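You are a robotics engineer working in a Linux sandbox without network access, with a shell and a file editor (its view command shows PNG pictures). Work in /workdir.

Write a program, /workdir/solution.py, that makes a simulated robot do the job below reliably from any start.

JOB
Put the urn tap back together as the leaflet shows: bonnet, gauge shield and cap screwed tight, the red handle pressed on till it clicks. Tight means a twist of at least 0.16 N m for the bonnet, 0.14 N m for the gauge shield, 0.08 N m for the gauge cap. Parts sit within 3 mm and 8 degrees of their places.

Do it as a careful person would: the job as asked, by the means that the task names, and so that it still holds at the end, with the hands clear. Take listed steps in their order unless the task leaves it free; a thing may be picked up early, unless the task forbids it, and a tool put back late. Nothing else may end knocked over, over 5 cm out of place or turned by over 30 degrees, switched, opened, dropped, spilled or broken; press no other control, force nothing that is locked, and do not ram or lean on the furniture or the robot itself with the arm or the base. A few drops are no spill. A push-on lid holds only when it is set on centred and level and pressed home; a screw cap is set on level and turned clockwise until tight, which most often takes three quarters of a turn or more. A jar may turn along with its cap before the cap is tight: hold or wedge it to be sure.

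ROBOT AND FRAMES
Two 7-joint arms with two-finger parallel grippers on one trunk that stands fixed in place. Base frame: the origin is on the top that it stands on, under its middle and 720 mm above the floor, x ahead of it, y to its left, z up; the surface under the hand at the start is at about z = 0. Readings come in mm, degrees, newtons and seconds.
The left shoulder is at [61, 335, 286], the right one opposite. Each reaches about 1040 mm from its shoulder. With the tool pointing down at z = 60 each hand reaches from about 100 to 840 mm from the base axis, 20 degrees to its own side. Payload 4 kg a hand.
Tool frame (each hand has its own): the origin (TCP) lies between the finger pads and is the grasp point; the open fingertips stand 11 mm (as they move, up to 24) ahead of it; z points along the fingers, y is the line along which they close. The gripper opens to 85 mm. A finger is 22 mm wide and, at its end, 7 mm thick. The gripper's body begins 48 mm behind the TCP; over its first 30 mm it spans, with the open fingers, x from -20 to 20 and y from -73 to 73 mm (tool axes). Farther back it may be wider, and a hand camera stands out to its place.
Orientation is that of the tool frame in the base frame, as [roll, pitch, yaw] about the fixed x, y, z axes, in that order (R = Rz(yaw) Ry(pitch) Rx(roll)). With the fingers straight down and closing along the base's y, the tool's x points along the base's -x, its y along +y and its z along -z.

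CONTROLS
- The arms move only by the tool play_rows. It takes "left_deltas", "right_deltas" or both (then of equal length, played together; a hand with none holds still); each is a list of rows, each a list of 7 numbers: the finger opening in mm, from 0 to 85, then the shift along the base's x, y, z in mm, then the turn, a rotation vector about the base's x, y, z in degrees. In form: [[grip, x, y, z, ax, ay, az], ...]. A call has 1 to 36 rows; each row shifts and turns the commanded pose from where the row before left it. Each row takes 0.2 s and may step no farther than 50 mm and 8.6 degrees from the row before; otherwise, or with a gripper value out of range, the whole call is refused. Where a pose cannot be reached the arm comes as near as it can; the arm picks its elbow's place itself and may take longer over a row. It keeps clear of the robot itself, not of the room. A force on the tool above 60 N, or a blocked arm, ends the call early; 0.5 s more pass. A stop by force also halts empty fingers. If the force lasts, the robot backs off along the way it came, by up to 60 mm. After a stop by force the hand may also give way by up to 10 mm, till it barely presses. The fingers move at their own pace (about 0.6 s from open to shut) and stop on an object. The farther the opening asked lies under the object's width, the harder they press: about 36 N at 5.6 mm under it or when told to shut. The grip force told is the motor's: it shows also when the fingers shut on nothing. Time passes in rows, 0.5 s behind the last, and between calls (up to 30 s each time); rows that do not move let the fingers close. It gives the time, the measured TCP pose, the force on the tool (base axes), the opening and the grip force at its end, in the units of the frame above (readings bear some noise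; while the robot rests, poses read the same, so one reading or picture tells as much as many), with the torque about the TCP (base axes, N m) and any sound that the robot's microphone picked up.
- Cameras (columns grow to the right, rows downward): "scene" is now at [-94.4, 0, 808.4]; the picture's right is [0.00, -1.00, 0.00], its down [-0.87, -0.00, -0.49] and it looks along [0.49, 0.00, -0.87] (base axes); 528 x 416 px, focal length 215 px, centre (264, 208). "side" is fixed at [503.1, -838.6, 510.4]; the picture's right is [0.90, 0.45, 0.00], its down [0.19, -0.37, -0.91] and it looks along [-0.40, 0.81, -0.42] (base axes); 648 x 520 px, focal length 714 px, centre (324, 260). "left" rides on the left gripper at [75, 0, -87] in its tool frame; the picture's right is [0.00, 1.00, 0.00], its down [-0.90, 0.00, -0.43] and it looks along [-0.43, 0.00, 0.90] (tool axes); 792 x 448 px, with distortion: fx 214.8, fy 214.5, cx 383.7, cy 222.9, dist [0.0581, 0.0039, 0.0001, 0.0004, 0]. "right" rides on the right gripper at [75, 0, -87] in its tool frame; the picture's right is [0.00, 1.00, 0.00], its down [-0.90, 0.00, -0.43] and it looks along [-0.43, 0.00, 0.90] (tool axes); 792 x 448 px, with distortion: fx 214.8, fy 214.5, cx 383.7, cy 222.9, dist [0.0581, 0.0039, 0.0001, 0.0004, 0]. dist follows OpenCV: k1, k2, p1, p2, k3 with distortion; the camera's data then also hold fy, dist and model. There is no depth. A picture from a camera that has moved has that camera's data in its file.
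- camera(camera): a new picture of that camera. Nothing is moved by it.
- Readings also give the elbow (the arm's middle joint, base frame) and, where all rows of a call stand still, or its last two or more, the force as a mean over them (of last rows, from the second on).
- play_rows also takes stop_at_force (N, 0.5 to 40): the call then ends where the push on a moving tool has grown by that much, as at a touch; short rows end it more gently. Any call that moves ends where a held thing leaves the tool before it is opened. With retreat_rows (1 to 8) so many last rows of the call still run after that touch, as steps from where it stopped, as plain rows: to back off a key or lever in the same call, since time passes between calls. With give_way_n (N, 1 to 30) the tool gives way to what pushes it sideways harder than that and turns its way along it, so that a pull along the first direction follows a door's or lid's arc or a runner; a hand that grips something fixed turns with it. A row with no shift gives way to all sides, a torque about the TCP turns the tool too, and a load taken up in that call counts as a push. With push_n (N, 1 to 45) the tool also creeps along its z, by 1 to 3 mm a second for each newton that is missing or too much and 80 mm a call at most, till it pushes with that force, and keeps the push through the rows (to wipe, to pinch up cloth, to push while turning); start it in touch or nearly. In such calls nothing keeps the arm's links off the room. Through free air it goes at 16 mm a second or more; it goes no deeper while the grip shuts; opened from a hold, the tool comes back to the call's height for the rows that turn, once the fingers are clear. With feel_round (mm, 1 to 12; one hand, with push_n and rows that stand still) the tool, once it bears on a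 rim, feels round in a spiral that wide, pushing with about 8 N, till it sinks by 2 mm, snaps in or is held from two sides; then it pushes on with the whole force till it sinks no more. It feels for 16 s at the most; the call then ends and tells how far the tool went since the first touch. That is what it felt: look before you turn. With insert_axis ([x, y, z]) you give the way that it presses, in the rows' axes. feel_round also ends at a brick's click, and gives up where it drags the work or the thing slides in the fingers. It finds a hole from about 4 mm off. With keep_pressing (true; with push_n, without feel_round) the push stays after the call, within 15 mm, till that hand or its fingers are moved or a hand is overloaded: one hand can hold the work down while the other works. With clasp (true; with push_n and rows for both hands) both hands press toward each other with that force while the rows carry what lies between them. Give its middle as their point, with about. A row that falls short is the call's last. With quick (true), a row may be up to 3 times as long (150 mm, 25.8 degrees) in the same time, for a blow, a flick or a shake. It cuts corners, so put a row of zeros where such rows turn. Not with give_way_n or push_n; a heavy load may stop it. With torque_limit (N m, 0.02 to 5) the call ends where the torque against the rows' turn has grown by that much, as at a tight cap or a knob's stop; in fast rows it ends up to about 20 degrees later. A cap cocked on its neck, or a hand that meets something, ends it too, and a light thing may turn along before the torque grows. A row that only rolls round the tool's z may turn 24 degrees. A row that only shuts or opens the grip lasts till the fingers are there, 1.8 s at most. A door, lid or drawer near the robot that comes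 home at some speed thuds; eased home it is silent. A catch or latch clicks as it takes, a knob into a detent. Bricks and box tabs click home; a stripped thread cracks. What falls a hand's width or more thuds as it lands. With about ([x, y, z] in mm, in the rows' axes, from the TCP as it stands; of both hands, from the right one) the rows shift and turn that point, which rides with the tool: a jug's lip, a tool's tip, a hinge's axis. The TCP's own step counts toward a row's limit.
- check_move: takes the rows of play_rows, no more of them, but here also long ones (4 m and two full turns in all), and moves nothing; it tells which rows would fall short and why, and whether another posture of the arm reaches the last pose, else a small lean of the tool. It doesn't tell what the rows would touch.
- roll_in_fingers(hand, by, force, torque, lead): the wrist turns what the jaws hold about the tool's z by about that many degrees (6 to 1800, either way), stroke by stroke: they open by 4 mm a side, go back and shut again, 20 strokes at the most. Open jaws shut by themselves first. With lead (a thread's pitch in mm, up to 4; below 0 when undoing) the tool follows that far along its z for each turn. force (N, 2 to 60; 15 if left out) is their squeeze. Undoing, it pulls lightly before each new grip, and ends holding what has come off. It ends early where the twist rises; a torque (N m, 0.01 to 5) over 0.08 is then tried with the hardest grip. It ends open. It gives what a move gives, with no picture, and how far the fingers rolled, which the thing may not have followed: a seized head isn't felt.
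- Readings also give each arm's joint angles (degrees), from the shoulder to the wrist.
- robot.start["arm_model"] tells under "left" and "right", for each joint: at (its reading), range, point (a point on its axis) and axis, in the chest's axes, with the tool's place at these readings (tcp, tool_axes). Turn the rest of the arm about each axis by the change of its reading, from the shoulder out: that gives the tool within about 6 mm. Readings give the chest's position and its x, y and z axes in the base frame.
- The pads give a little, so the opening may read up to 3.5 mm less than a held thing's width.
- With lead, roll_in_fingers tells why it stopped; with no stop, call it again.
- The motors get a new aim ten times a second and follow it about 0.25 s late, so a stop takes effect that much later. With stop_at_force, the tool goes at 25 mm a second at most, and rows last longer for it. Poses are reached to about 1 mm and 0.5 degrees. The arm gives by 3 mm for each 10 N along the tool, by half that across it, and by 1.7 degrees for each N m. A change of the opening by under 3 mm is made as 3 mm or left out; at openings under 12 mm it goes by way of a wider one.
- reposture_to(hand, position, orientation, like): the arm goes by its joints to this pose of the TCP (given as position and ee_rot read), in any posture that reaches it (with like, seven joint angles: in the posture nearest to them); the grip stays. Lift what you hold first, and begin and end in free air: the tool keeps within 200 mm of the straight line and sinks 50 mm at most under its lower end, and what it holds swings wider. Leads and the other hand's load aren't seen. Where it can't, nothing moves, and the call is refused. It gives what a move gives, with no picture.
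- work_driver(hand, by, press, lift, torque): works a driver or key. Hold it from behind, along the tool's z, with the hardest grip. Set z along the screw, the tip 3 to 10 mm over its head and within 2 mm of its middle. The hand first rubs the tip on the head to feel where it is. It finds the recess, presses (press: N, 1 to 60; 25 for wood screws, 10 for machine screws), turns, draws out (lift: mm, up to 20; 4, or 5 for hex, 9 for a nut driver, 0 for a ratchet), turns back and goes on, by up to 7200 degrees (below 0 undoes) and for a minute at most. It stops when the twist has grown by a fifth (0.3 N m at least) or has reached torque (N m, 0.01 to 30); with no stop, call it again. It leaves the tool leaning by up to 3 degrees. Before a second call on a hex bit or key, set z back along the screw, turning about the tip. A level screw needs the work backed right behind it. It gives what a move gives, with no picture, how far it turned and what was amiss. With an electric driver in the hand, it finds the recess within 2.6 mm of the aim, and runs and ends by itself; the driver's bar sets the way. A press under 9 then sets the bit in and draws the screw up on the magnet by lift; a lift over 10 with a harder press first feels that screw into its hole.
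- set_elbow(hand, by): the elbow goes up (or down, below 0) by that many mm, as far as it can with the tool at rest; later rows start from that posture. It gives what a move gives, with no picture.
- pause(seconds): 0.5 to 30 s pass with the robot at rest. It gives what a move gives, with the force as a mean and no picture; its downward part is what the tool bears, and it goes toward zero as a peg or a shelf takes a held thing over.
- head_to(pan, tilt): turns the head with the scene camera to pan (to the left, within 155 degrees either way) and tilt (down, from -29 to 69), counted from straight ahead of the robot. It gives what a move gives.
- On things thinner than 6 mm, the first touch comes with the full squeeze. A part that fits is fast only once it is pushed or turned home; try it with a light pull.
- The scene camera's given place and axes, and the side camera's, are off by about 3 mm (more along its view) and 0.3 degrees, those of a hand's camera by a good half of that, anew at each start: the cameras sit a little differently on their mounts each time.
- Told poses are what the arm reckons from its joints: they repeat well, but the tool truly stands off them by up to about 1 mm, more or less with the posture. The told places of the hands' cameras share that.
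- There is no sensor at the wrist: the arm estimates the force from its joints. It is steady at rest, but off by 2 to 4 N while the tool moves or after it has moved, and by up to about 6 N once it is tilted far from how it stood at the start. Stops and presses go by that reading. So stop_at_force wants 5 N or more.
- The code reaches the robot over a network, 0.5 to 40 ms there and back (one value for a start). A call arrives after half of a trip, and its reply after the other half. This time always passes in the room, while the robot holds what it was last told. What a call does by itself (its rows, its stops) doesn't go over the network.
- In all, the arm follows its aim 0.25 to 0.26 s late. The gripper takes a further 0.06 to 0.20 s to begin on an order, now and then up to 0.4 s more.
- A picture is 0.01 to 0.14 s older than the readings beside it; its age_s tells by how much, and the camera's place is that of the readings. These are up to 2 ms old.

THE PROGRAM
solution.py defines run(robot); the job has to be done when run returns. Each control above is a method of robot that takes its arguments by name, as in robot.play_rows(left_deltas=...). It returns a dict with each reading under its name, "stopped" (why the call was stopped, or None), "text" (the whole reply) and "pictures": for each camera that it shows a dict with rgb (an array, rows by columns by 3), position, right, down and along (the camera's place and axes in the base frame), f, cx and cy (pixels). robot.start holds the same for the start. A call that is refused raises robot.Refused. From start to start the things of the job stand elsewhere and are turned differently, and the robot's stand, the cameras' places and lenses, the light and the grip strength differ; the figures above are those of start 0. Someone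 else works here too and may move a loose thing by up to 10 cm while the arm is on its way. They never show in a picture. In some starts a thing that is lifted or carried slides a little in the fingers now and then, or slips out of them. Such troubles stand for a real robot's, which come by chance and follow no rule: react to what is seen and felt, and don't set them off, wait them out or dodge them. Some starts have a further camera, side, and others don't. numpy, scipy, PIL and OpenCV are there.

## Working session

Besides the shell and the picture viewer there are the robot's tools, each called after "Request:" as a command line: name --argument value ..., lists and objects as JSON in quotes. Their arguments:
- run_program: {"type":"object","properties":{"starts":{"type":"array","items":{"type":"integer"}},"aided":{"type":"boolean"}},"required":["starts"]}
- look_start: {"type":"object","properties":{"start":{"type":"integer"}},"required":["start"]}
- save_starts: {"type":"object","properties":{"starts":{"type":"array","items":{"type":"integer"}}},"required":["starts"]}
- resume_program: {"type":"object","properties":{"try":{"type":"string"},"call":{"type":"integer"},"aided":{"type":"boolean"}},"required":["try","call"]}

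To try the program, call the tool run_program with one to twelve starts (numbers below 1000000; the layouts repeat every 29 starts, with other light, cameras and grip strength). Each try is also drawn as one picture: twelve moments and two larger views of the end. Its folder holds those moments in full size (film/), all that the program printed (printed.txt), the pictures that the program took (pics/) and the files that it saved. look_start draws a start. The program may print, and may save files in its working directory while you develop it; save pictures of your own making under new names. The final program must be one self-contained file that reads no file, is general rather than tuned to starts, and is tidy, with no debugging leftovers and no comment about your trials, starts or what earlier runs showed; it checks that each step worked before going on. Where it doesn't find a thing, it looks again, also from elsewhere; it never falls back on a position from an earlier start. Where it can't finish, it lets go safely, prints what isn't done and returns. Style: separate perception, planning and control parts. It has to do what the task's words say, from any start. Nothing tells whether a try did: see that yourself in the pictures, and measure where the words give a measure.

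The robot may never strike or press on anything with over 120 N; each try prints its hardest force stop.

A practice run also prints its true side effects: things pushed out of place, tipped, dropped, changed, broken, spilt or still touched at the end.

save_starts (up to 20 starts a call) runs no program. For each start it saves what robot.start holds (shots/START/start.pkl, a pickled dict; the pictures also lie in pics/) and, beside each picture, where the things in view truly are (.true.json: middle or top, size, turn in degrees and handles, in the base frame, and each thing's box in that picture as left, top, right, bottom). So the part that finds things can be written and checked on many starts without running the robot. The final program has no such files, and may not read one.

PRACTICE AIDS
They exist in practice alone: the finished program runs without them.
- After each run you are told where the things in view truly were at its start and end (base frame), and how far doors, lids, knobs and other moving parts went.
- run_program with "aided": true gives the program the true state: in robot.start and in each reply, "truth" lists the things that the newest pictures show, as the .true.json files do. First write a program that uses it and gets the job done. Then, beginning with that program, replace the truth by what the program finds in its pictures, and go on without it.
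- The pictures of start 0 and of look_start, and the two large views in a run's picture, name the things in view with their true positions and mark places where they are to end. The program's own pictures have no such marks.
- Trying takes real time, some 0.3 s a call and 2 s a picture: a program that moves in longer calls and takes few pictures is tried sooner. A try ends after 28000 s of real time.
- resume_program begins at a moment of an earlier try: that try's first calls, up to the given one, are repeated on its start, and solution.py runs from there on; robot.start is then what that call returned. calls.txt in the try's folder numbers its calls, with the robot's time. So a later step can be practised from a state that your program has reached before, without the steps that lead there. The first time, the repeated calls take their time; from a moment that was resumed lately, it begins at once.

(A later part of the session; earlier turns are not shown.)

```bash
cd /workdir && cat src/g_*.py
```

```text
def tilt_of(pose):
    """0 for an upright thing, 90 for one that lies, 180 for one upside down."""
    return 90 * round(angle_between(pose.axis, Z) / 90)


def yaw_of(pose):
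    return bearing(pose.axis if tilt_of(pose) == 90 else pose.R[:, 0] * pose.axis[2])


def postures(kind):
    """The ways in which a thing can rest on the table: its tilt, its turn end for end, and whether it is on edge."""
    if kind is TAP or kind is BLOCK:
        return [(0, 0, False)] + [(0, 180, False)] * (kind is BLOCK)
    return ([(0, 0, False), (90, 0, False)] + [(90, 180, False), (180, 0, False)] * (not kind.two_ended)
            + [(90, 0, True), (90, 180, True)] * (not kind.round))


def silhouette_colour(kind, pose, views):
    """How well a thing in this pose would have its colour in the pictures."""
    shares = []
    for view in views:
        mask = view.draw(np.zeros_like(view.covered), kind.shape.placed(pose)) > view.covered
        if mask.any():
            shares.append(likeness(view, kind.colour)[mask].mean() / 255)
    return np.mean(shares) if shares else 0.0


def footprint_peaks(kind, tilt, views, favour, floor, count=4):
    """Places and yaws where a patch of a thing's colour, as large as its footprint, has bare table round it."""
    def mean_over(mask, values):
        return cv2.filter2D(values, -1, np.float32(mask / mask.sum()), borderType=cv2.BORDER_CONSTANT)

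    corners = kind.resting(tilt).apply(kind.shape.corners)
    level = min(kind.level, (1 if kind.clear else 0.7) * corners[:, 2].max())
    patch = colour_map(views, kind.colour, floor + level)
    bare = np.full_like(patch, 0.5) if floor else bare_map(views, 0.6 * level)
    outline = cv2.convexHull(np.float32(corners[:, :2]))[:, 0]
    reach = int(np.hypot(*outline.T).max() / CELL) + 8
    responses, yaws = [], [0] if kind.round and tilt != 90 else np.arange(0, 360 if kind is TAP else 180, 10)
    for yaw in yaws:
        inside = np.zeros((2 * reach + 1,) * 2, np.uint8)
        cells = outline @ turn(Z, yaw)[:2, :2].T / CELL + reach
        cv2.fillConvexPoly(inside, np.int32(cells[:, ::-1] * 8), 1, shift=3)
        near, far = (cv2.dilate(inside, np.ones((n, n))) for n in (7, 13))
        contrast = mean_over(inside, patch) - mean_over(near - inside, patch)
        responses.append(contrast * (0.1 + mean_over(far - near, bare) ** 2))
    response, which, peaks = favour * np.max(responses, 0), np.argmax(responses, 0), []
    least = max(0.04, 0.3 * response.max())
    while len(peaks) < count and response.max() > least:
        cell = np.unravel_index(response.argmax(), response.shape)
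        peaks.append((GROUND[cell] + floor * Z, yaws[which[cell]], response[cell]))
        response[level_distance(GROUND, GROUND[cell]) < min(reach * CELL, 60)] = 0
    return peaks


def nearest_views(views, points, count=3):
    """The nearest views that show a fair share of some points."""
    seeing = [view for view in views if view.shows(points).mean() > 0.4]
    return sorted(seeing, key=lambda view: np.linalg.norm(view.pose.p - points.mean(0)))[:count]


def settle(kind, guess, views, reach, turns):
    """Fit a thing that rests on the table, from a guess that may be off by reach and turned by up to turns."""
    middle = guess.apply(kind.middle)
    views = nearest_views(views, guess.apply(kind.shape.corners))
    if not views:
        return Match(guess)
    if kind.round and tilt_of(guess) != 90:
        turns = 0.0
    pixel = np.linalg.norm(views[0].pose.p - middle) / views[0].focal[0]
    guesses = [guess.turned(turn(Z, yaw), middle)
               for yaw in np.linspace(-turns, turns, 2 * int(0.8 * turns ** 0.5) + 1)]
    guess = shift_search(kind.shape, guesses, views, level_shifts(reach, max(pixel, reach / 10)))
    match = fit(kind.shape, guess, views, (3, 3, 0.5, 0, 0, min(turns, 5)), kind.middle, reaches=(2, 1.5, 1.2, 1.2))
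    match.colour = min(silhouette_colour(kind, match.pose, views) * (3 if kind.clear and not tilt_of(guess) else 1), 1)
    return match


def candidates(kind, views, favour, floor=0.0):
    """Matches for a thing that rests anywhere at the height floor; favour is a map of how likely each place is."""
    matches, peaks = [], {}
    for tilt, flip, on_edge in postures(kind):
        if tilt not in peaks:
            peaks[tilt] = footprint_peaks(kind, tilt, views, favour, floor)
        for place, yaw, response in peaks[tilt]:
            guess = kind.resting(tilt, place, yaw + flip, on_edge)
            matches.append(settle(kind, guess, views, 8, 8 if kind.long else 30))
            matches[-1].footprint = response * (0.7 if tilt and not kind.long else 1)
    return [match for match in matches if match.convincing and favour[cell_of(match.pose.apply(kind.middle))]]


def grain(kind, pose, views):
    """How well the lines in the pictures run along a coiled thing's wire, when it has this pose."""
    with_wire, in_all, from_above = 0.0, 1e-6, []
    for view in nearest_views(views, pose.apply(kind.shape.corners)):
        eye = pose.local(view.pose.p)
        points, tangents = kind.coils.edges(eye)
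        pixels, normals = view.normals(pose.apply(points), tangents @ pose.R.T)
        lengths = np.linalg.norm(np.cross(tangents, unit(eye)), axis=1)
        along, against = (lengths @ view.steepness(pixels, ways) ** 2 for ways in (normals, normals[:, ::-1] * [1, -1]))
        with_wire, in_all = with_wire + along, in_all + along + against
        from_above.append(unit(eye)[2] ** 8 * (not tilt_of(pose)))  # then any round outline passes for the wire
    return max(with_wire / in_all - 0.25 * np.mean(from_above or 0), 0.01)


def close_match(kind, believed, views, crisp=(0, 0)):
    """The best match near a believed pose, in whichever posture the thing may have been mistaken for that."""
    def merit(match):
        return match.score * (match.colour + 0.1) ** 0.5 * (grain(kind, match.pose, views) ** 1.5 if kind.coils else 1)

    lies, matches = tilt_of(believed) == 90, []
    turns = (8 if lies else 30) if kind.long else 22 if kind.coils else 90
    for tilt, flip, on_edge in postures(kind) + [(90, flip, False) for flip in (45, 90, 135) if kind.coils]:
        if (tilt == 90) == lies or not kind.long:
            guess = kind.resting(tilt, kind.place(believed), yaw_of(believed) + flip, on_edge)
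            match = settle(kind, guess, views, 10, turns)
            match.score *= match.score > crisp[tilt == 90]
            match.score += 0.03 * (angle_between(guess.axis, believed.axis) < 6)
            matches.append(match)
    return max(matches, key=merit)


def still_there(kind, believed, view):
    """Whether a view shows a thing where it is believed to be."""
    match = close_match(kind, believed, [view])
    shift = match.pose.apply(kind.middle) - believed.apply(kind.middle)
    return match.convincing and np.linalg.norm(np.cross(shift, unit(believed.p - view.pose.p))) < 4.5


ROOM_CELL, ROOM_MOST = 2 * CELL, 60.0
FAINT = dict(spring=0.05, tube=0.22, shield=0.42)  # how well, in edges and colour, these have to show against the tap


def clutter_heights(views, occupied):
    """A map of how high unknown things may stand.

    Navy plates are stands with a post on them; large pale things are leaflets, which slope up and away.
    """
    def patches(colour, least, size):
        mask = ndimage.binary_closing(occupied & (colour_map(views, colour, 0) > least), np.ones((5, 5)))
        return ndimage.binary_opening(ndimage.binary_fill_holes(mask), np.ones((size, size)))

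    occupied = ndimage.binary_opening(ndimage.binary_fill_holes(occupied), np.ones((4, 4)))
    leaflets = ndimage.binary_dilation(patches("white", 0.3, 36), iterations=8) & occupied
    slopes = np.minimum(1.8 * CELL * np.cumsum(leaflets, 0), 270) * leaflets
    return np.max([45 * occupied, 180 * patches("navy", 0.15, 24), slopes], axis=0)


def distance_grid(heights):
    """For each cell of the room, its distance from what a map of heights shows; exact up to 20 cells."""
    level = np.dstack([cv2.distanceTransform(np.uint8(z >= heights), cv2.DIST_L2, cv2.DIST_MASK_PRECISE)
                       for z in np.arange(0, 375, ROOM_CELL)]).clip(0, 99)
    grid = level.copy()
    for up in range(1, 21):
        np.minimum(grid[..., up:], np.hypot(level[..., :-up], up), out=grid[..., up:])
    return (grid - 1) * ROOM_CELL


class Scene:
    """What is believed to stand where."""

    def __init__(self, feet):
        self.fixed = [(MAST, at())] + [(ARM_FOOT, Pose(foot)) for foot in feet]
        self.tap = self.block = None
        self.free = self.strange = None  # maps of the free mat, and of unknown things that were there all along
        self.clutter = self.wall = None  # a grid of distances from unknown things, and how far ahead the wall is
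        self.loose, self.fitted = {}, {}  # poses of the parts that are not yet in the tap, and of those that are
        self.handled = {}  # the parts that have been in a hand, each as the load that it last was
        self.seen_at = {}  # where each part was when a close look last showed it
        self.ruled_out = []  # parts, each with a place where a close look showed something else

    def assembly(self, but=None):
        """Shapes and poses of the tap and of what is in it."""
        parts = [(PARTS[name].shape, pose) for name, pose in self.fitted.items() if name != but]
        return [(TAP.shape, self.tap)] + parts if self.tap else []

    def things(self, but=None):
        """Shapes and poses of all that is known."""
        parts = [(PARTS[name].shape, pose) for name, pose in self.loose.items() if name != but]
        return self.fixed + self.assembly(but) + parts + [(BLOCK.shape, self.block)] * bool(self.block)

    def apart(self, views, floor=0.0):
        """The views, less what the known things stand in front of where they rise above some floor."""
        hulls = [hull for shape, pose in self.things() for hull in shape.placed(pose) if hull[:, 2].max() > floor]
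        return [view.cover(hulls) for view in views]

    def in_tap(self, shape, pose, but=None):
        """A shape less the edges that the tap and its parts hide when it has this pose."""
        for other, place in self.assembly(but):
            if other is not shape:
                shape = shape.behind(other, pose.inverse() @ place)
        return shape

    def from_clutter(self, points):
        """How far points are from the nearest unknown thing, or from the wall."""
        cells = np.moveaxis((points - GROUND[0, 0]) / ROOM_CELL, -1, 0)
        return np.minimum(ndimage.map_coordinates(self.clutter, cells, order=1, mode="nearest"),
                          self.wall - points[..., 0])

    def room(self, points, but=None):
        """How far points are from the nearest thing, up to ROOM_MOST."""
        room = np.minimum(self.from_clutter(points), ROOM_MOST)
        for shape, pose in self.things(but):
            corners = pose.apply(shape.corners)
            near = ((points > corners.min(0) - ROOM_MOST) & (points < corners.max(0) + ROOM_MOST)).all(-1)
            if near.any():
                room[near] = np.minimum(room[near], shape.distance(pose.local(points[near])))
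        return room

    def survey(self, views):
        """Find anew, in pictures of the whole table, all that is loose on it."""
        self.loose, self.block = {}, None
        self.tap = self.tap or self.search(TAP, views)
        if not self.tap:
            return
        self.block = self.search(BLOCK, views)
        if "tube" not in self.fitted and (pose := self.tube_in_block(views)):
            self.loose["tube"] = pose
        for name in PARTS:
            if name not in self.fitted and name not in self.loose:
                last = self.handled[name].last_place if name in self.handled else self.seen_at.get(name)
                self.find(name, views, last)
        self.wall = self.wall or far_edge(views)
        views = self.apart(views)
        bare = bare_map(views, 0) * (colour_map(views, "white", 0) < 0.8)
        self.free = (bare == 1) & (colour_map(views, "mat", 0) > 0.2)
        self.strange = bare == 0 if self.strange is None else self.strange & (bare < 1)
        self.clutter = distance_grid(ndimage.maximum_filter(clutter_heights(views, bare == 0), 2)[::2, ::2])

    def search(self, kind, views, left=None):
        """The likeliest pose of a thing on the table, or None.

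        One that has left a place is looked for round that, and not among the things that have been there all along.
        """
        def merit(match):
            place = match.pose.apply(kind.middle)
            doubts = sum(other is kind and level_distance(place, there) < 20 for other, there in self.ruled_out)
            return match.score * match.colour * match.footprint * 0.3 ** doubts

        if left is None:
            favour = 1 / (1 + (level_distance(GROUND, self.tap.p if self.tap else 250 * X) / 520) ** 4)
        else:
            favour = ~ndimage.binary_fill_holes(self.strange) / (1 + (level_distance(GROUND, left) / 320) ** 2)
        matches = candidates(kind, self.apart(views), favour)
        if left is not None and kind.height < 60 and PLATE.distance(self.tap.local(left * LEVEL)) < 120:
            matches += candidates(kind, self.apart(views, PLATE_TOP), favour * self.plate_map(kind), PLATE_TOP)
        return max(matches, key=merit).pose if matches else None

    def plate_map(self, kind):
        """Where on the tap's base plate a thing can be made out: a pale one not on the white lettering."""
        places = self.tap.local(GROUND + 3 * Z)
        return PLATE.inside(places) & ~(LETTERING.inside(places) & (kind.colour not in HUES)) & (kind is not BLOCK)

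    def find(self, name, views, left):
        """Search the pictures for a part, which may have left some place."""
        if pose := name == "tube" and self.tube_in_block(views) or self.search(PARTS[name], views, left):
            self.loose[name] = pose

    def tube_in_block(self, views):
        """The tube's pose if it stands in the draining block, else None."""
        if not self.block:
            return None
        guess = self.block @ TUBE_IN_BLOCK
        shape = PARTS["tube"].shape.only(lambda points, eye: points[:, 2] > 40)
        match = fit(shape, guess, nearest_views(views, guess.apply([[0, 0, 90]])), (0.6, 0.6, 0.3, 0.5, 0.5, 0),
                    reaches=(2, 1.5, 1.2))
        return match.pose if match.score > 0.08 else None

    def sight(self, name, views):
        """Correct a loose part's pose from close pictures; tells whether the last of them bears it out.

        If the part has moved, the older pictures are taken out of the list.
        """
        kind, believed, newest = PARTS[name], self.loose.pop(name), views[-1:]
        if name == "tube" and self.block and level_distance(believed.p, self.block.p) < 30 and not tilt_of(believed):
            self.sight_block(views)
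            self.find(name, views, believed.p)
            return name in self.loose
        floor = kind.place(believed)[2]
        if not nearest_views(self.apart(newest, floor), believed.apply(kind.shape.corners)):
            self.loose[name] = believed
            return True
        if len(views) > 1 and not still_there(kind, believed, *self.apart(newest, floor)):
            del views[:-1]
        match = close_match(kind, believed, self.apart(views, floor), kind.crisp)
        if not match.convincing:
            del views[:-1]
            self.rule_out(name, believed)
            self.find(name, newest, believed.p)
            return False
        if len(views) > 1:
            spread = (2, 2, 0.5, 0, 0, 3 * (tilt_of(match.pose) == 90 or not kind.round))
            match = fit(kind.shape, match.pose, self.apart(views[-2:], floor), spread, kind.middle)
        self.loose[name], self.seen_at[name] = match.pose, match.pose.p
        return True

    def sight_block(self, views):
        """Correct the draining block's pose from close pictures, or search the last of them for it."""
        believed, self.block = self.block, None
        match = settle(BLOCK, believed, self.apart(views[-1:]), 6, 4)
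        if match.convincing:
            self.block = fit(BLOCK.shape, match.pose, self.apart(views), (2, 2, 1, 0, 0, 2)).pose
        else:
            self.block = self.search(BLOCK, views[-1:], believed.p)

    def rule_out(self, name, pose):
        """Note that what was taken for a part did not turn out to be it."""
        self.ruled_out.append((PARTS[name], pose.apply(PARTS[name].middle)))

    def match_in_tap(self, name, guess, views):
        """The pose of a part on its way into the tap, which may sit higher than guessed; None if it is not seen."""
        kind, shape = PARTS[name], self.in_tap(PARTS[name].shape, guess, name)
        shifts = np.vstack([level_shifts(min(3 + z / 2, 7), 1) + z * Z for z in range(-2, 18)])
        match = fit(shape, shift_search(shape, [guess], views, shifts), views, (1, 1, 1.5, 2, 2, 4 * (not kind.round)),
                    kind.middle, reaches=(2, 1.5, 1.2))
        match.colour = silhouette_colour(kind, match.pose, views)
        seen = match.score > 0.3 and match.score * match.colour > FAINT[name] if name in FAINT else match.convincing
        return match.pose if seen else None

    def sight_fitted(self, step, views):
        """Note where a part is that may be in the tap; tells whether it is seated. The last view is from above."""
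        name, home = step.part, self.tap @ at(step.x, 0, step.home)
        self.loose.pop(name, None)
        if step.sunk:
            face = home.apply(ring_samples(PARTS[name].width / 2 - 2, PARTS[name].height, 1)[0])
            lit, shaded = (sampled(views[-1], colour, face)[0].mean() > 0.6 for colour in (PARTS[name].colour, "rust"))
            pose = self.match_in_tap(name, home.at_height(step.rests - 4), views) if lit else home if shaded else None
        else:
            pose = self.match_in_tap(name, home, views)
        if pose and pose.p[2] < home.p[2] + step.slack and level_distance(pose.p, home.p) < 6:
            self.fitted[name] = home
        elif pose:
            self.loose[name] = pose
        return name in self.fitted

    def sight_target(self, step, views):
        """Where a part's underside has to be as it first meets something, and where as it comes to rest."""
        shape = self.in_tap(TAP.shape, self.tap)
        guess = shift_search(shape, [Pose(self.tap.p * LEVEL, turn(Z, yaw_of(self.tap)))], views, level_shifts(4, 0.8))
        self.tap = tap = fit(shape, guess, views, (2, 2, 1.5, 0.15, 0.15, 1), [step.x, 0, 60],
                             reaches=(2, 1.5, 1.2)).pose
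        rim = shape.only(lambda points, eye: (level_distance(points, step.x * X) < 16) & (points[:, 2] > 50))
        tap = fit(rim, tap, views, (0.7, 0.7, 0.3, 0, 0, 0), reaches=(1.5, 1.2)).pose
        meets, rests = tap.apply([[step.x, 0, step.meets], [step.x, 0, step.rests]])
        if step.over and PARTS[step.over].colour != "glass":
            kind, guess = PARTS[step.over], tap @ at(step.x, 0, step_of(step.over).home)
            top = self.in_tap(kind.shape, guess, step.over).only(lambda points, eye: points[:, 2] > kind.height - 12)
            guess = shift_search(top, [guess], views, level_shifts(1.5 + kind.height / 12, 0.5))
            place = fit(top, guess, views, (1, 1, 0.4, 0, 0, 0), reaches=(1.5, 1.2, 1.2)).pose.p
            meets = place * LEVEL + meets[2] * Z
        return meets, rests if step.centred else meets * LEVEL + rests[2] * Z

    def sight_load(self, load, view, tool, opening):
        """Correct the pose of a part in the fingers if a picture clearly shows it elsewhere; tells whether it does."""
        held, kind, view = load.pose, load.kind, view.seen_from(tool)
        shape = self.in_tap(kind.shape, tool @ held).finer()
        if kind.soft:
            shape = shape.only(lambda points, eye: abs(held.apply(points)[:, 1]) < 0.3 * opening)
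        along = held.axis if abs(held.axis[1]) < 0.7 else Z
        pads, axes = fingertips(opening) * Z, np.column_stack([np.cross(Y, along), Y, along])

        def best(guesses, shifts, slack):
            if not kind.round:
                guesses = [guess.turned(turn(guess.axis, angle)) for guess in guesses for angle in range(-16, 17, 8)]
            guess = shift_search(shape, guesses, [view], shifts)
            return fit(shape, guess, [view], (0.4, 0.3, slack, 0.3, 1.5 * slack, 4 * (not kind.round)),
                       guess.local(pads), axes, reaches=(2, 1.5, 1.2))

        there = best([held], np.zeros((1, 3)), 0.5)
        moved = best([held.turned(turn(Y, angle), pads) for angle in (range(-12, 13, 3) if kind.long else [0])],
                     np.outer(np.arange(-16, 16.1, 0.5), -tool.R[2]), 1.0)
        slid = moved.score > there.score + 0.2 and moved.evidence > 1.5 * there.evidence and moved.score > 0.5
        if slid:
            load.pose = moved.pose
        return slid
```

```bash
cd /workdir && cat src/h_*.py src/i_*.py
```

```text
# ======================================================================================
# Planning
# ======================================================================================


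class ArmModel:
    """Kinematics of one seven-joint arm, for many postures at a time."""

    def __init__(self, description, chest):
        self.reference = np.array(description["at"], float)
        self.low, self.high = np.array(description["range"], float).T
        self.points = chest.apply(description["point"])
        self.axes = unit(np.array(description["axis"], float) @ chest.R.T)
        self.tool = chest @ Pose(np.array(description["tcp"], float),
                                 Rotation.from_matrix(np.array(description["tool_axes"]).T).as_matrix())
        points, axes, tool, self.stretched = (a[0] for a in self.forward(np.zeros((1, 7))))
        self.foot = points[0] * LEVEL
        self.shoulder = np.array([*points[0, :2], points[1, 2]])
        self.upper, self.fore = points[3, 2] - points[1, 2], points[5, 2] - points[3, 2]
        self.hand = tool[2] - points[5, 2]
        self.signs, self.side = np.sign(axes[:, 1] + axes[:, 2]), np.sign(self.foot[1])

    def forward(self, q):
        """Joint places, joint axes, tool places and tool axes of postures q (n by 7)."""
        q = np.radians(np.atleast_2d(q) - self.reference)
        R, p = np.broadcast_to(np.eye(3), (len(q), 3, 3)), np.zeros((len(q), 3))
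        points, axes = [], []
        for j in range(7):
            points.append(R @ self.points[j] + p)
            axes.append(R @ self.axes[j])
            K = np.cross(np.eye(3), self.axes[j])
            R = R @ (np.eye(3) + np.sin(q[:, j, None, None]) * K + (1 - np.cos(q[:, j, None, None])) * (K @ K))
            p = points[-1] - R @ self.points[j]
        return np.stack(points, 1), np.stack(axes, 1), R @ self.tool.p + p, R @ self.tool.R

    def links(self, q):
        """Convex pieces that enclose the upper arm and the forearm."""
        joints = self.forward(q)[0][0]
        ball = 55 * unit(np.array([corner for corner in product((-1, 0, 1), repeat=3) if any(corner)]))
        places = np.vstack([np.linspace(self.shoulder, joints[3], 5), np.linspace(joints[3], joints[5], 5)])
        return [np.vstack([a + ball, b + ball]) for a, b in zip(places, places[1:])]

    def follow(self, q, p, R, rounds=4):
        """Postures near q that put the tool at places p with axes R, and whether they do."""
        q, lever = np.array(np.atleast_2d(q), float), 200.0
        for n in range(rounds + 1):
            points, axes, place, has = self.forward(q)
            spin = Rotation.from_matrix(R @ has.transpose(0, 2, 1)).as_rotvec()
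            error = np.hstack([p - place, lever * spin])
            if n == rounds:
                return q, np.linalg.norm(error, axis=1) < 1.5
            J = np.concatenate([np.cross(axes, place[:, None] - points), lever * axes], 2)
            weights = np.linalg.solve(J.transpose(0, 2, 1) @ J + 25.0 * np.eye(6), error[..., None])
            q += np.degrees((J @ weights)[..., 0])

    def sweep(self, q, poses):
        """Points from mid upper arm to wrist, while the joints take the least way from posture q through tool poses."""
        postures = accumulate(poses, lambda q, pose: self.follow(q, pose.p, pose.R, rounds=2)[0][0], initial=q)
        _, shoulder, _, elbow, _, wrist, _ = np.moveaxis(self.forward(list(postures))[0], 1, 0)
        return np.concatenate([np.linspace(shoulder, elbow, 6)[3:], np.linspace(elbow, wrist, 7)[1:-1]])

    def solve(self, p, R):
        """Postures for tool places p and axes R, with the elbow at its highest, and whether they reach them."""
        wrist = p - self.hand * R[:, :, 2] - self.shoulder
        span = np.linalg.norm(wrist, axis=1, keepdims=True)
        ahead = unit(wrist)
        outward = np.cross(ahead, unit(np.cross(Z, ahead)))
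        along = np.clip((self.upper ** 2 - self.fore ** 2 + span ** 2) / (2 * span), -self.upper, self.upper)
        upper = unit(ahead * along + outward * np.sqrt(np.maximum(self.upper ** 2 - along ** 2, 1.0)))
        fore = unit(wrist - upper * self.upper)
        q, frame = np.zeros((len(p), 7)), np.broadcast_to(np.eye(3), R.shape)
        for j, link in ((0, upper), (2, fore), (4, R[:, :, 2])):
            v = np.einsum("nji,nj->ni", frame, link)
            q[:, j], q[:, j + 1] = np.arctan2(v[:, 1], v[:, 0]), np.arccos(np.clip(v[:, 2], -1, 1))
            frame = frame @ Rotation.from_euler("ZY", q[:, j:j + 2]).as_matrix()
        rest = frame.transpose(0, 2, 1) @ R @ self.stretched.T
        q[:, 6] = np.arctan2(rest[:, 1, 0], rest[:, 0, 0])
        q, reached = self.follow(np.degrees(q) * self.signs, p, R)
        return wrap(q), reached

    def overreach(self, pose):
        """The level shift by which a tool pose lies beyond what the nearly stretched arm reaches."""
        wrist = pose.p - self.hand * pose.axis - self.shoulder
        reach = np.sqrt(max((0.98 * (self.upper + self.fore)) ** 2 - wrist[2] ** 2, 0))
        return unit(wrist * LEVEL) * max(np.hypot(*wrist[:2]) - reach, 0)

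    def polar(self, pose, twist_near=0.0):
        """A tool pose as the arm has it: the wrist's bearing and distance, the tool's height, lean (two) and twist."""
        wrist = pose.p - self.hand * pose.axis - self.foot
        R = turn(Z, -bearing(wrist)) @ pose.R
        lean = Rotation.from_matrix(swing(-Z, R[:, 2]))
        twist = twist_near + wrap(bearing(lean.inv().apply(R[:, 0])) - twist_near)
        return np.array([bearing(wrist), np.hypot(*wrist[:2]), pose.p[2], *lean.as_rotvec(degrees=True)[:2], twist])

    def unpolar(self, polar):
        way, distance, height, *lean, twist = polar
        R = turn(Z, way) @ Rotation.from_rotvec([*lean, 0], degrees=True).as_matrix() @ tool_down(twist)
        return Pose((self.foot + distance * heading(way) + self.hand * R[:, 2]) * LEVEL + height * Z, R)

    def arc(self, start, end, twist_near=0.0):
        """Poses from start to end that go round the arm's foot and do not wind up the wrist."""
        a, b = self.polar(start, twist_near), self.polar(end)
        n = int(np.ceil(max(abs(b - a) / [15, 150, 150, 20, 20, 30]) + 1e-6))
        return [self.unpolar(a + (b - a) * k / n) for k in range(1, n + 1)]

    def station(self, way, distance, height, twist):
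        """A pose with the fingers straight down; way and twist count outward, to the arm's own side."""
        return self.unpolar([self.side * way, distance, height, 0, 0, self.side * twist])

    def comes_to(self, poses):
        """For each of some tool poses, whether the arm gets there without a joint at its end."""
        q, reached = self.solve(np.array([pose.p for pose in poses]), np.array([pose.R for pose in poses]))
        return reached & (abs(q[:, 1::2]) < self.high[1::2] - 4).all(1)

    def within_reach(self, poses):
        """Those of some tool poses that the arm gets to without being stretched out."""
        return [pose for pose, fine in zip(poses, self.comes_to(poses))
                if fine and np.linalg.norm(self.overreach(pose)) < 1]

    def strain(self, poses):
        """How awkward each of some tool poses is for the arm; infinite where it is out of reach."""
        way, distance, twist = np.array([self.polar(pose) for pose in poses])[:, [0, 1, 5]].T
        fine = self.comes_to(poses) & (abs(twist) < 165) & (abs(self.side * way - 10) < 145)
        strain = (twist / 110) ** 2 + (twist / 150) ** 12 + (way / 120) ** 12 + ((distance - 420) / 260) ** 2
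        return np.where(fine, strain, np.inf)


PARK = (55, 420, 330, 0)  # stations of an arm: bearing, distance from its foot, height, twist
SURVEYS = ((PARK, (12, 270, 300, -12), (-35, 330, 300, 35), (-66, 260, 300, 50)),
           ((100, 280, 300, -80), (30, 260, 300, -90), (-20, 260, 300, 90), (-50, 380, 300, 0), (-82, 260, 300, 90)))
STAND_OFF, HOVER, LEAST_ROOM, TRAVEL_ROOM, TRAVEL_HEIGHT = 45.0, 28.0, 3.0, 20.0, 60.0
SHOULDER_ROOM, UNDER_SHOULDER = 210.0, 170.0  # the tool keeps this far from the other arm's foot, or this low
ELBOW_ROOM = 80.0  # from the middle of the arm's links
EDGE_ROOM = 210.0  # parts are rather put down this far from the table's near edge
EASY = 4.5  # the cost up to which a plan is as good as any


@dataclass
class Plan:
    """Tool poses for one hand to go through, with its fingers at some opening."""
    hand: str
    poses: list
    cost: float
    opening: float = 0.0
    part: Pose = None  # where the part is taken to be
    direct: bool = False  # its grip is the one that the tap needs


def ranked(plans):
    return sorted((plan for plan in plans if plan.cost < np.inf), key=lambda plan: plan.cost)


def filled(poses, shift=15.0, spin=6.0):
    """The same way in steps of at most this shift and spin."""
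    dense = [poses[0]]
    for a, b in zip(poses, poses[1:]):
        distance, angle = a.gap(b)
        dense += [a.toward(b, share)
                  for share in np.linspace(0, 1, int(max(distance / shift, angle / spin) - 0.01) + 2)[1:]]
    return dense


@dataclass(frozen=True)
class Grip:
    """A way to take a part that has some pose."""
    kind: Kind
    part: Pose
    yaw: float  # where the camera is
    lean: float = 0.0  # of the fingers, that way
    roll: float = 0.0  # of the fingers, to the side
    waist: float = 0.0  # where on the part; none for a grip from straight above, as the tap needs it

    @property
    def slant(self):
        """The angle between the pads and the part's axis: 0 for a grip across it, 90 for one from end to end."""
        return np.degrees(np.arcsin(min(abs(heading(self.yaw + 90) @ self.part.axis), 1)))

    @property
    def skew(self):
        """How far the closing fingers will turn the part."""
        return min(self.slant, 90 - self.slant)

    @property
    def width(self):
        return self.kind.height if self.slant > 45 else self.kind.girth(self.waist) if self.waist else self.kind.width

    @property
    def opening(self):
        return self.width + (9 if self.roll else 14) + self.skew / 8

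    @property
    def tool(self):
        kind, part, rolled = self.kind, self.part, turn(heading(self.yaw), self.roll)
        R = rolled @ tool_down(self.yaw) @ turn(Y, self.lean)
        if not self.waist:
            return Pose(part.apply(kind.grip * Z) - R[:, 2] * fingertips(self.width), R)
        if tilt_of(part) == 90:
            least = (2 * PAD_HALF * np.cos(np.radians(self.lean)) + 2.5) * (R[:, 2] @ part.axis < -0.5)
            middle = part.apply(min(max(self.waist, least), kind.height) * Z)
            depth = middle[2] - kind.place(part)[2] - 1.8 - abs(rolled[2, :2]).max() * (self.opening / 2 + 8)
            corner = middle - depth / rolled[2, 2] * rolled[:, 2]
        else:
            foot = min(part.p[2], part.apply(kind.height * Z)[2])
            corner = part.apply(kind.middle) * LEVEL - 3 * np.sign(self.lean) * heading(self.yaw)
            corner += (foot + max(self.waist - 10, 1.8)) * Z
        return Pose(corner - R @ [-PAD_HALF * np.sign(self.lean), 0, fingertips(self.width)], R)

    @property
    def cost(self):
        """Of a grip that is less sure, or in which the part cannot be brought nearer to upright."""
        if not self.waist:
            return 0.0
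        before, after = tilt_of(self.part), tilt_of(self.part.turned(righting(self.kind, self.tool, self.part)))
        return (3 + abs(abs(self.lean) - 51 * (after < before)) / 25 + 0.5 * (self.lean < 0) + self.skew / 8
                + 5 * (after == before > 0) + abs(self.roll) / 6 + 2 * (self.waist != self.kind.waists[0]))


def top_grips(kind, part):
    """Grips on an upright part from straight above."""
    yaws = np.arange(0, 360, 15) if kind.round else yaw_of(part) + np.array([0, 180])
    return [Grip(kind, part, yaw) for yaw in yaws if not tilt_of(part)]


def side_grips(kind, part):
    """Grips that only serve to move a part or to stand it up."""
    if tilt_of(part) != 90:
        return [Grip(kind, part, yaw, lean, 0, kind.waists[0])
                for yaw in range(0, 360, 15) for lean in range(-59, 72, 10)]
    ends = [part] + [part.turned(turn(Z, 180), part.apply(kind.middle))] * kind.two_ended
    choices = product(ends, yaw_of(part) + np.array([0, 180]), range(-60, 71, 10), range(-14, 15, 7), kind.waists)
    grips = (Grip(kind, *choice) for choice in choices)
    return [grip for grip in grips if grip.part.apply(grip.waist * Z)[2] > 0.7 * abs(grip.roll)]


def spare_grips(kind, part):
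    """Less sure grips on a lying part: askew, at its very ends, or from end to end."""
    if tilt_of(part) != 90:
        return []
    skews = (-22, 0, 22)
    across = product((0, 180), skews, (7, *kind.waists, kind.height - 8) if kind.round and kind.long else kind.waists)
    endwise = product((-90, 90), (0,) if kind.long else skews, [kind.height / 2] * int(kind.height < 60))
    return [Grip(kind, part, yaw_of(part) + yaw + skew, lean, 0, waist)
            for (yaw, skew, waist), lean in product(chain(across, endwise), range(-60, 61, 15))]


def righting(kind, tool, part):
    """The rotation that brings a held part into its next resting posture: one nearer to upright if the grip allows."""
    def hand_stays_above(spin):
        corners = part.turned(spin, tool.p).apply(kind.shape.corners)
        return tool.turned(spin).apply(HAND_BODY)[:, 2].min() > corners[:, 2].min() + 2

    tilt, fingers = tilt_of(part), tool.axis * LEVEL
    upright = swing(part.axis, Z)
    if tilt == 0 or tilt == 90 and fingers @ part.axis < -0.55 and hand_stays_above(upright):
        return upright
    along = unit(part.axis * LEVEL if tilt == 90 else -fingers)
    lying = swing(part.axis, along - np.tan(np.radians(kind.dip)) * Z)
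    if tilt == 180 and not (np.linalg.norm(fingers) > 0.55 and hand_stays_above(lying)):
        return swing(part.axis, -Z)
    return lying


class Planner:
    """Proposes ways for the hands, the best first. It moves nothing."""

    def __init__(self, scene, models):
        self.scene, self.models = scene, models

    def clearances(self, poses, points, but=None):
        """For each tool pose, how near points in the tool's frame come to anything; well below 0 if into the table."""
        placed = np.array([pose.apply(points) for pose in poses])
        return np.where(placed[..., 2].min(1) > -0.5, self.scene.room(placed, but).min(1), -5)

    def crowding(self, poses, points, but=None, leeway=0.0):
        """The cost of coming near things; infinite if too near."""
        room = self.clearances(poses, points, but).min() + leeway
        return np.inf if room < LEAST_ROOM else 8 / room

    def meets_tap(self, poses, points):
        """Whether points in the tool's frame touch the tap, which does not give way, in one of some poses."""
        placed = np.array([pose.apply(points) for pose in poses])
        return any(shape.distance(pose.local(placed)).min() < 0 for shape, pose in self.scene.assembly())

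    def arm_stays_clear(self, hand, joints, poses):
        """Whether elbow and forearm keep off the things on the table while the tool goes through poses."""
        room = self.scene.from_clutter(self.models[hand].sweep(joints, filled(poses, 30, 8))).min(0)
        return room.min() > min(room[0] - 3, ELBOW_ROOM)

    def other_foot(self, hand):
        return next(model.foot for other, model in self.models.items() if other != hand)

    def strain(self, hand, poses):
        """The cost of the most awkward pose, and of coming near the other arm; infinite if one is out of reach."""
        nearest = min(level_distance(pose.backed(by).p, self.other_foot(hand))
                      for pose in poses for by in (40, 150, 300))
        return self.models[hand].strain(poses).max() + (150 / nearest) ** 4

    def climbs(self, hand, pose, height):
        """Ways from a pose to a height: straight up, or slanting to stay in reach or away from the other shoulder."""
        model, top = self.models[hand], pose.at_height(height)
        if not model.within_reach([top]):
            levels = model.within_reach([pose] + [pose.at_height(z) for z in np.arange(pose.p[2], height, 10)])
            erect = top.turned(swing(top.axis, -Z))
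            tops = [top.shifted(-model.overreach(top)) for top in filled([top, erect])]
            return [[(levels or [pose])[-1], (model.within_reach(tops) or tops[::-1])[0]]]
        away = (pose.p - self.other_foot(hand)) * LEVEL
        lacking = SHOULDER_ROOM - np.linalg.norm(away)
        slanting = [pose.at_height(max(pose.p[2], UNDER_SHOULDER)), top.shifted(lacking * unit(away))]
        return [slanting] * bool(lacking > 0 and height > UNDER_SHOULDER) + [[top]]

    def routes(self, hand, start, twist, goal, points, lowest):
        """Clear ways from start to goal, each in three legs: up, round the arm's foot, and up or down."""
        first, last = self.clearances([start, goal], points) - 1
        far = level_distance(start.p, goal.p) > 100
        for height in np.arange(max(start.p[2], lowest * far), max(start.p[2] + 1, 460), 25):
            for up, down in product(self.climbs(hand, start, height), self.climbs(hand, goal, height)):
                arc = self.models[hand].arc(up[-1], down[-1], twist)
                across = filled([up[-1], *arc])
                places = np.array([pose.p for pose in across])
                needed = np.minimum(first + 0.15 * level_distance(places, start.p),
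                                    last + 0.15 * level_distance(places, goal.p))
                if (min(pose.apply(points)[:, 2].min() for pose in across) > TRAVEL_HEIGHT * far
                        and (self.clearances(across, points) > np.minimum(needed, TRAVEL_ROOM)).all()
                        and self.clearances(filled([start, *up]), points).min() > min(first, 6)
                        and self.clearances(filled([goal, *down]), points).min() > min(last, 6)):
                    yield [up, arc, [*down[:-1], goal]]

    def overhead(self, tool, points, room):
        """The lowest pose beside and above a tool's pose that has the camera where the tool was, or None."""
        for up in (0, 30, 60, 90):
            look = tool.shifted(up * Z - CAMERA[0] * unit(tool.R[:, 0] * LEVEL))
            if self.clearances(filled([look, tool.shifted(up * Z)]), points).min() > room:
                return look
        return None

    def takes(self, name, grips, hands, leeway=0.0):
        """Plans to take a part: a pose to look at it from, two to come near it, the grip, and two to lift it."""
        plans = []
        for grip in grips:
            tool, points = grip.tool, hand_points(grip.opening)
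            lifted = tool.shifted((20 if grip.kind.clear and not tilt_of(grip.part) else 4) * Z)
            near, out = tool.backed(STAND_OFF), lifted.backed(STAND_OFF)
            way = [tool, lifted, *filled([tool.backed(8), near, out])]
            cost = self.crowding(way, points, name, leeway)
            if (cost == np.inf or grip.kind.shape.distance(grip.part.local(tool.apply(points))).min() < 0
                    or leeway and self.meets_tap(way, np.vstack([points, hand_points(grip.width)]))):
                continue
            look = tool.backed(100) if grip.waist else self.overhead(tool.backed(60), points, 6)
            between = look and (look if grip.waist else near.at_height(look.p[2]))
            if look and self.crowding(filled([between, near]), points, name) < 2:
                line_of_sight = np.linspace(near.apply(CAMERA), tool.p, 20)
                cost += self.scene.room(line_of_sight, name).min() < 0
                plans += [Plan(hand, [look, between, near, tool, lifted, out],
                               cost + grip.cost + self.strain(hand, [look, tool]),
                               grip.opening, grip.part, not grip.waist) for hand in hands]
        return ranked(plans)

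    def fetches(self, name, inserters):
        """Plans to take a loose part: for the tap if that is easy, else also to put it down better.

        The last of them are for a part that is hemmed in, where the fingers have to feel their way.
        """
        kind, part = PARTS[name], self.scene.loose[name]
        for leeway in (0, 3.5, 7):
            direct = self.takes(name, top_grips(kind, part), inserters, leeway)
            yield from (plan for plan in direct if plan.cost < EASY)
            others = self.takes(name, side_grips(kind, part), HANDS, leeway)
            yield from ranked(others + [plan for plan in direct if plan.cost >= EASY])
            yield from self.takes(name, spare_grips(kind, part), HANDS, leeway)

    def spots(self, hands, near, tried):
        """Free places on the table from which one of these hands easily takes a part, the best of the untried first."""
        spots = GROUND[::12, ::12][
            ndimage.uniform_filter(np.float32(self.scene.free), 25, mode="constant")[::12, ::12] > 0.93]
        spots = spots[level_distance(spots, self.scene.tap.p) < 330]
        room = np.min([self.scene.room(spots + z * Z) for z in (10, 50, 100)], axis=0)
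        reach = np.min([abs(level_distance(spots, self.models[hand].foot) - 440) for hand in hands], axis=0)
        feet = np.min([level_distance(spots, pose.p) for _, pose in self.scene.fixed], axis=0)
        cost = level_distance(spots, near) / 300 + (reach / 170) ** 4 + (150 / feet) ** 4 + (ROOM_MOST - room) / 10
        cost += (np.maximum(EDGE_ROOM - (spots - GROUND[0, 0])[:, 0], 0) / 60) ** 2
        cost += sum(2.0 * (level_distance(spots, place) < 45) for place in tried)
        return spots[room > 35][np.argsort(cost[room > 35])]

    def set_downs(self, hand, tool, load, opening, inserters, tried=()):
        """Plans to put a held part where it is better taken again: poses above it, to let go at and to leave by."""
        kind, empty, loaded = load.kind, hand_points(opening + 12), hand_points(opening, load)
        tool = tool.turned(righting(kind, tool, tool @ load.pose))
        for spot in islice(self.spots(inserters, tool.p, tried), 0, 60, 2):
            plans = []
            for yaw in range(0, 360, 30):
                down = tool.turned(turn(Z, yaw))
                lowest = min((down @ load.pose).apply(kind.shape.corners)[:, 2].min(),
                             down.apply(empty)[:, 2].min() - 1)
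                down = down.shifted(spot - (down @ load.pose).apply(kind.middle) * LEVEL - lowest * Z)
                poses = [down.shifted(35 * Z), down, down.backed(STAND_OFF + 10)]
                cost = self.strain(hand, poses)
                if cost < np.inf:
                    cost += self.crowding(poses[:1], loaded) + self.crowding(poses, empty)
                    part = down @ load.pose
                    plans.append(Plan(hand, poses, cost, opening + 12, kind.resting(tilt_of(part), spot, yaw_of(part))))
            for plan in ranked(plans)[:4]:
                if plan.cost < EASY and self.promising(load.name, plan.part, inserters):
                    yield plan

    def promising(self, name, part, inserters):
        """Whether a part in this pose can be taken in a grip that gets it on, and that would be chosen."""
        if not tilt_of(part):
            return any(plan.cost < EASY for plan in self.takes(name, top_grips(PARTS[name], part), inserters))
        return any(plan.cost < EASY + 3 for grip in side_grips(PARTS[name], part) if grip.cost < EASY
                   for plan in self.takes(name, [grip], HANDS))

    def insertions(self, step, hand, load=None):
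        """Plans to bring a part into the tap: a pose to look down on its place, two above it, and the lowest."""
        kind, tap = PARTS[step.part], self.scene.tap
        load = load or Load(step.part, Grip(kind, at(), 0).tool.inverse())
        empty, loaded = hand_points(kind.width + 12), hand_points(kind.width, load)
        plans = []
        for yaw in yaw_of(tap) + np.arange(0, 360, 15 if kind.round else 180):
            R = swing(tool_down(yaw) @ load.pose.axis, Z) @ tool_down(yaw)
            hover, lowest = (Pose(tap.apply([step.x, 0, z]) - R @ load.pose.p, R)
                             for z in (step.clears + HOVER, step.rests))
            look = self.overhead(hover, loaded, 12)
            if look:
                room = self.clearances([lowest.backed(by) for by in (4, 20, 45)], empty, step.over).min()
                cost = (self.strain(hand, [look, lowest]) + (2 / room if room > 2 else np.inf)
                        + (look.p[2] - hover.p[2]) / 90)
                plans.append(Plan(hand, [look, hover.at_height(look.p[2]), hover, lowest], cost, kind.width + 12))
        return ranked(plans)

    def extractions(self, step, part, hands):
        """Plans to take a part out of the tap again: a pose beside its place, two above the part, and the grip."""
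        off = (part.p - self.scene.tap.apply([step.x, 0, step.rests])) * (not step.sunk)
        for plan in ranked(plan for hand in hands for plan in self.insertions(step, hand)):
            look, *above, lowest = plan.poses
            yield Plan(plan.hand, [look, *(pose.shifted(off * LEVEL) for pose in above),
                                   lowest.shifted(off * LEVEL + max(off[2], 1) * Z)], plan.cost, plan.opening)

    def inspections(self, step):
        """Plans to look at a part's place from aside, and then from straight above."""
        return ranked(Plan(hand, plan.poses[2::-1], plan.cost, plan.opening)
                      for hand in HANDS for plan in self.insertions(step, hand))
```

```bash
cd /workdir && cat src/m_*.py
```

```text
# ======================================================================================
# Control
# ======================================================================================

ROW_TURN, ROWS_A_CALL = 8.4, 36
FAST, CAREFUL, SLOW, GENTLE = 30.0, 15.0, 3.0, 1.0  # mm a row
TOUCH = 6.0  # N
LINED_UP = 0.35
# Run-up, depth and rows of a press. Rubber under a part gives way to a slow press, but much less to a brisk one.
PRESSES = ((0, 16, 8), (4, 14, 1), (8, 14, 1), (10, 15, 1), (12, 16, 1), (14, 16, 1), (16, 17, 1))


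def after_row(pose, row):
    return pose.shifted(row[1:4]).turned(Rotation.from_rotvec(row[4:], degrees=True).as_matrix())


class Body:
    """The robot with its newest readings."""

    def __init__(self, robot):
        self.robot, self.readings = robot, robot.start
        chest = Pose(np.array(robot.start["chest position"], float),
                     Rotation.from_matrix(np.array(robot.start["chest axes"], float).T).as_matrix())
        self.arms = {hand: Arm(self, hand, ArmModel(robot.start["arm_model"][hand], chest)) for hand in HANDS}

    def call(self, control, **arguments):
        try:
            self.readings = getattr(self.robot, control)(**arguments)
        except self.robot.Refused as refusal:
            raise Trouble(f"{control} was refused: {refusal}") from refusal
        return self.readings


class Arm:
    """One arm with its gripper and camera."""

    def __init__(self, body, hand, model):
        self.body, self.hand, self.model, self.load = body, hand, model, None
        self.aim, self.asked_opening = self.pose, min(self.opening, 85.0)
        self.mount = camera_mount(body.robot.start["pictures"][hand], self.pose)

    def reading(self, name):
        return np.array(self.body.readings[f"{self.hand}_{name}"], float)

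    @property
    def pose(self):
        return Pose(self.reading("position"), Rotation.from_euler("xyz", self.reading("ee_rot"), True).as_matrix())

    @property
    def opening(self):
        return float(self.reading("width"))

    @property
    def holds(self):
        """Whether there is something between the fingers."""
        return self.reading("grasp_force") > 0.7 and self.opening > 3

    @property
    def joints(self):
        return self.reading("joint angles")

    @property
    def twist(self):
        """Roughly how far the wrist is wound."""
        return -self.model.side * self.joints[6]

    def picture(self):
        """The hand camera's view, less what the fingers and the arms stand in front of."""
        tool = self.pose
        hulls = [tool.apply(block.corners) for block in finger_blocks(self.opening)]
        hulls += [hull for arm in self.body.arms.values() for hull in arm.model.links(arm.joints)]
        return View(self.body.robot.camera(camera=self.hand)["pictures"][self.hand], tool @ self.mount).cover(hulls)

    def rows(self, poses):
        """Rows that lead the commanded pose to one pose each; the robot takes them in tenths."""
        rows, aim = [], self.aim
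        for pose in poses:
            step = [*(pose.p - aim.p), *Rotation.from_matrix(pose.R @ aim.R.T).as_rotvec(degrees=True)]
            rows.append([self.asked_opening, *np.round(step, 1).tolist()])
            aim = after_row(aim, rows[-1])
        return rows

    def steps(self, poses, shift, spin=ROW_TURN):
        return filled([self.aim, *poses], shift, spin)[1:]

    def reaches(self, poses):
        """Whether the robot says that it can take the tool through these poses."""
        try:
            reply = self.body.robot.check_move(**{f"{self.hand}_deltas": self.rows(self.steps(poses, 4000, 90))})
        except self.body.robot.Refused:
            return False
        return "every row is in reach" in reply["text"]

    def check_load(self):
        """Note where the load is, and make sure that it is still held."""
        if self.load:
            self.load.last_place = self.pose.apply(self.load.pose.apply(self.load.kind.middle))
            if not self.holds:
                self.load = None
                raise Trouble("it has slipped out of the fingers")

    def play(self, poses, **options):
        """Lead the tool through poses, one a row; tells why it was stopped, if so."""
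        false_alarms = 0
        while poses:
            rows = self.rows(poses[:ROWS_A_CALL])
            reply = self.body.call("play_rows", **{f"{self.hand}_deltas": rows}, **options)
            stopped = reply["stopped"] or ("short by" in reply["text"] and "a pose is out of reach")
            self.aim = self.pose if stopped else reduce(after_row, rows, self.aim)
            self.check_load()
            if not stopped:
                poses = poses[ROWS_A_CALL:]
            elif "left the tool" in stopped and false_alarms < 3:  # a soft part has given a little
                false_alarms += 1
                poses = self.steps(poses[np.argmin([sum(self.aim.gap(pose)) for pose in poses]):], FAST + 1)
            else:
                return stopped
        return None

    def move(self, *poses, shift=CAREFUL, rest=0):
        """Go through poses in free air."""
        for tries, rest in enumerate((rest, 5, 5)):
            if stopped := self.play(self.steps(poses[-1:] if tries else poses, shift) + [poses[-1]] * rest):
                raise Trouble(stopped)
            distance, angle = self.pose.gap(poses[-1])
            if distance < 3 and angle < 2:
                return
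            if np.linalg.norm(self.reading("wrist_force")) > 2 * TOUCH:
                break
            if tries:  # nothing holds it, so the commanded pose has strayed from the aim
                self.aim = self.pose
        self.creep(self.pose.p - self.aim.p)
        raise Trouble("the hand is held back on its way")

    def creep(self, by, shift=SLOW):
        """Shift the tool slowly; tells whether it got there without touching anything."""
        return not self.play(self.steps([self.aim.shifted(by)], shift), stop_at_force=TOUCH)

    def line_up(self, goal, point):
        """Bring a point of the tool down to a place, so that it keeps its line when it goes on down.

        A joint that reverses jumps a little, so the last steps have to be straight ones.
        """
        for _ in range(4):
            self.move(self.aim.shifted(goal + 9 * Z - self.pose.apply(point)), shift=2 * SLOW)
            straight = 0
            for height in np.arange(7.5, -1, -1.5):
                off = goal + height * Z - self.pose.apply(point)
                straight = (straight + 1) * (np.linalg.norm(off * LEVEL) < LINED_UP)
                if not self.creep(off * (Z if straight else Z + 0.6 * LEVEL)):
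                    return False
            if straight and level_distance(goal, self.pose.apply(point)) < 1.3 * LINED_UP:
                break
        return True

    def set_opening(self, opening):
        self.asked_opening = float(min(opening, 85.0))
        self.play([self.aim])

    def close_to(self, opening):
        """Shut the fingers on a part, and wait till the grip has settled."""
        self.set_opening(opening)
        self.play([self.aim] * 4)

    def let_go(self, opening):
        self.load = None
        self.set_opening(opening)

    def feel_in(self):
        """Push lightly and feel round till the load sinks into its place."""
        self.play([self.aim] * 3, push_n=10, feel_round=3)
        self.aim = self.pose

    def press_till_click(self):
        """Press with the shut fingertips on what is under them, more briskly each time; tells whether it clicked."""
        self.set_opening(0)
        above = self.aim
        self.creep(-22 * Z)
        touch = self.aim
        for run_up, depth, rows in PRESSES:
            self.move(touch.shifted(run_up * Z), shift=2 * SLOW)
            start, end = self.aim, touch.shifted(-depth * Z)
            stopped = self.play([start.toward(end, (row + 1) / rows) for row in range(rows)] + [end] * 2)
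            clicked = any(word in str(self.body.readings.get("heard", "")) for word in ("snap", "click"))
            if clicked or stopped:
                break
        self.move(above, shift=2 * SLOW)
        return clicked

    def roll(self, degrees, torque):
        """Turn what the fingers hold along a thread; tells whether that torque was reached, and after what turn."""
        self.load = None
        reply = self.body.call("roll_in_fingers", hand=self.hand, by=degrees, force=30, torque=torque, lead=2)
        self.aim, self.asked_opening = self.pose, self.opening
        return "torque" in (reply["stopped"] or ""), abs(reply.get("fingers rolled", degrees))

    def usual_posture(self, pose):
        return self.model.solve(pose.p[None], pose.R[None])[0][0]

    def raise_elbow(self):
        """Lift the elbow if it has sunk far under its usual height."""
        usual, present = self.model.forward([self.usual_posture(self.aim), self.joints])[0][:, 3, 2]
        if present < min(usual - 100, 430):
            self.body.call("set_elbow", hand=self.hand, by=float(usual - present - 60))
            self.aim = self.pose

    def reposture(self, pose):
        """Go by the joints to a pose, and into the usual posture for it; tells whether the robot found a way."""
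        for _ in range(6):
            with suppress(Trouble):
                self.body.call("reposture_to", hand=self.hand, position=pose.p.tolist(),
                               like=self.usual_posture(pose).tolist(),
                               orientation=Rotation.from_matrix(pose.R).as_euler("xyz", degrees=True).tolist())
                self.aim = self.pose
                return True
        return False
```

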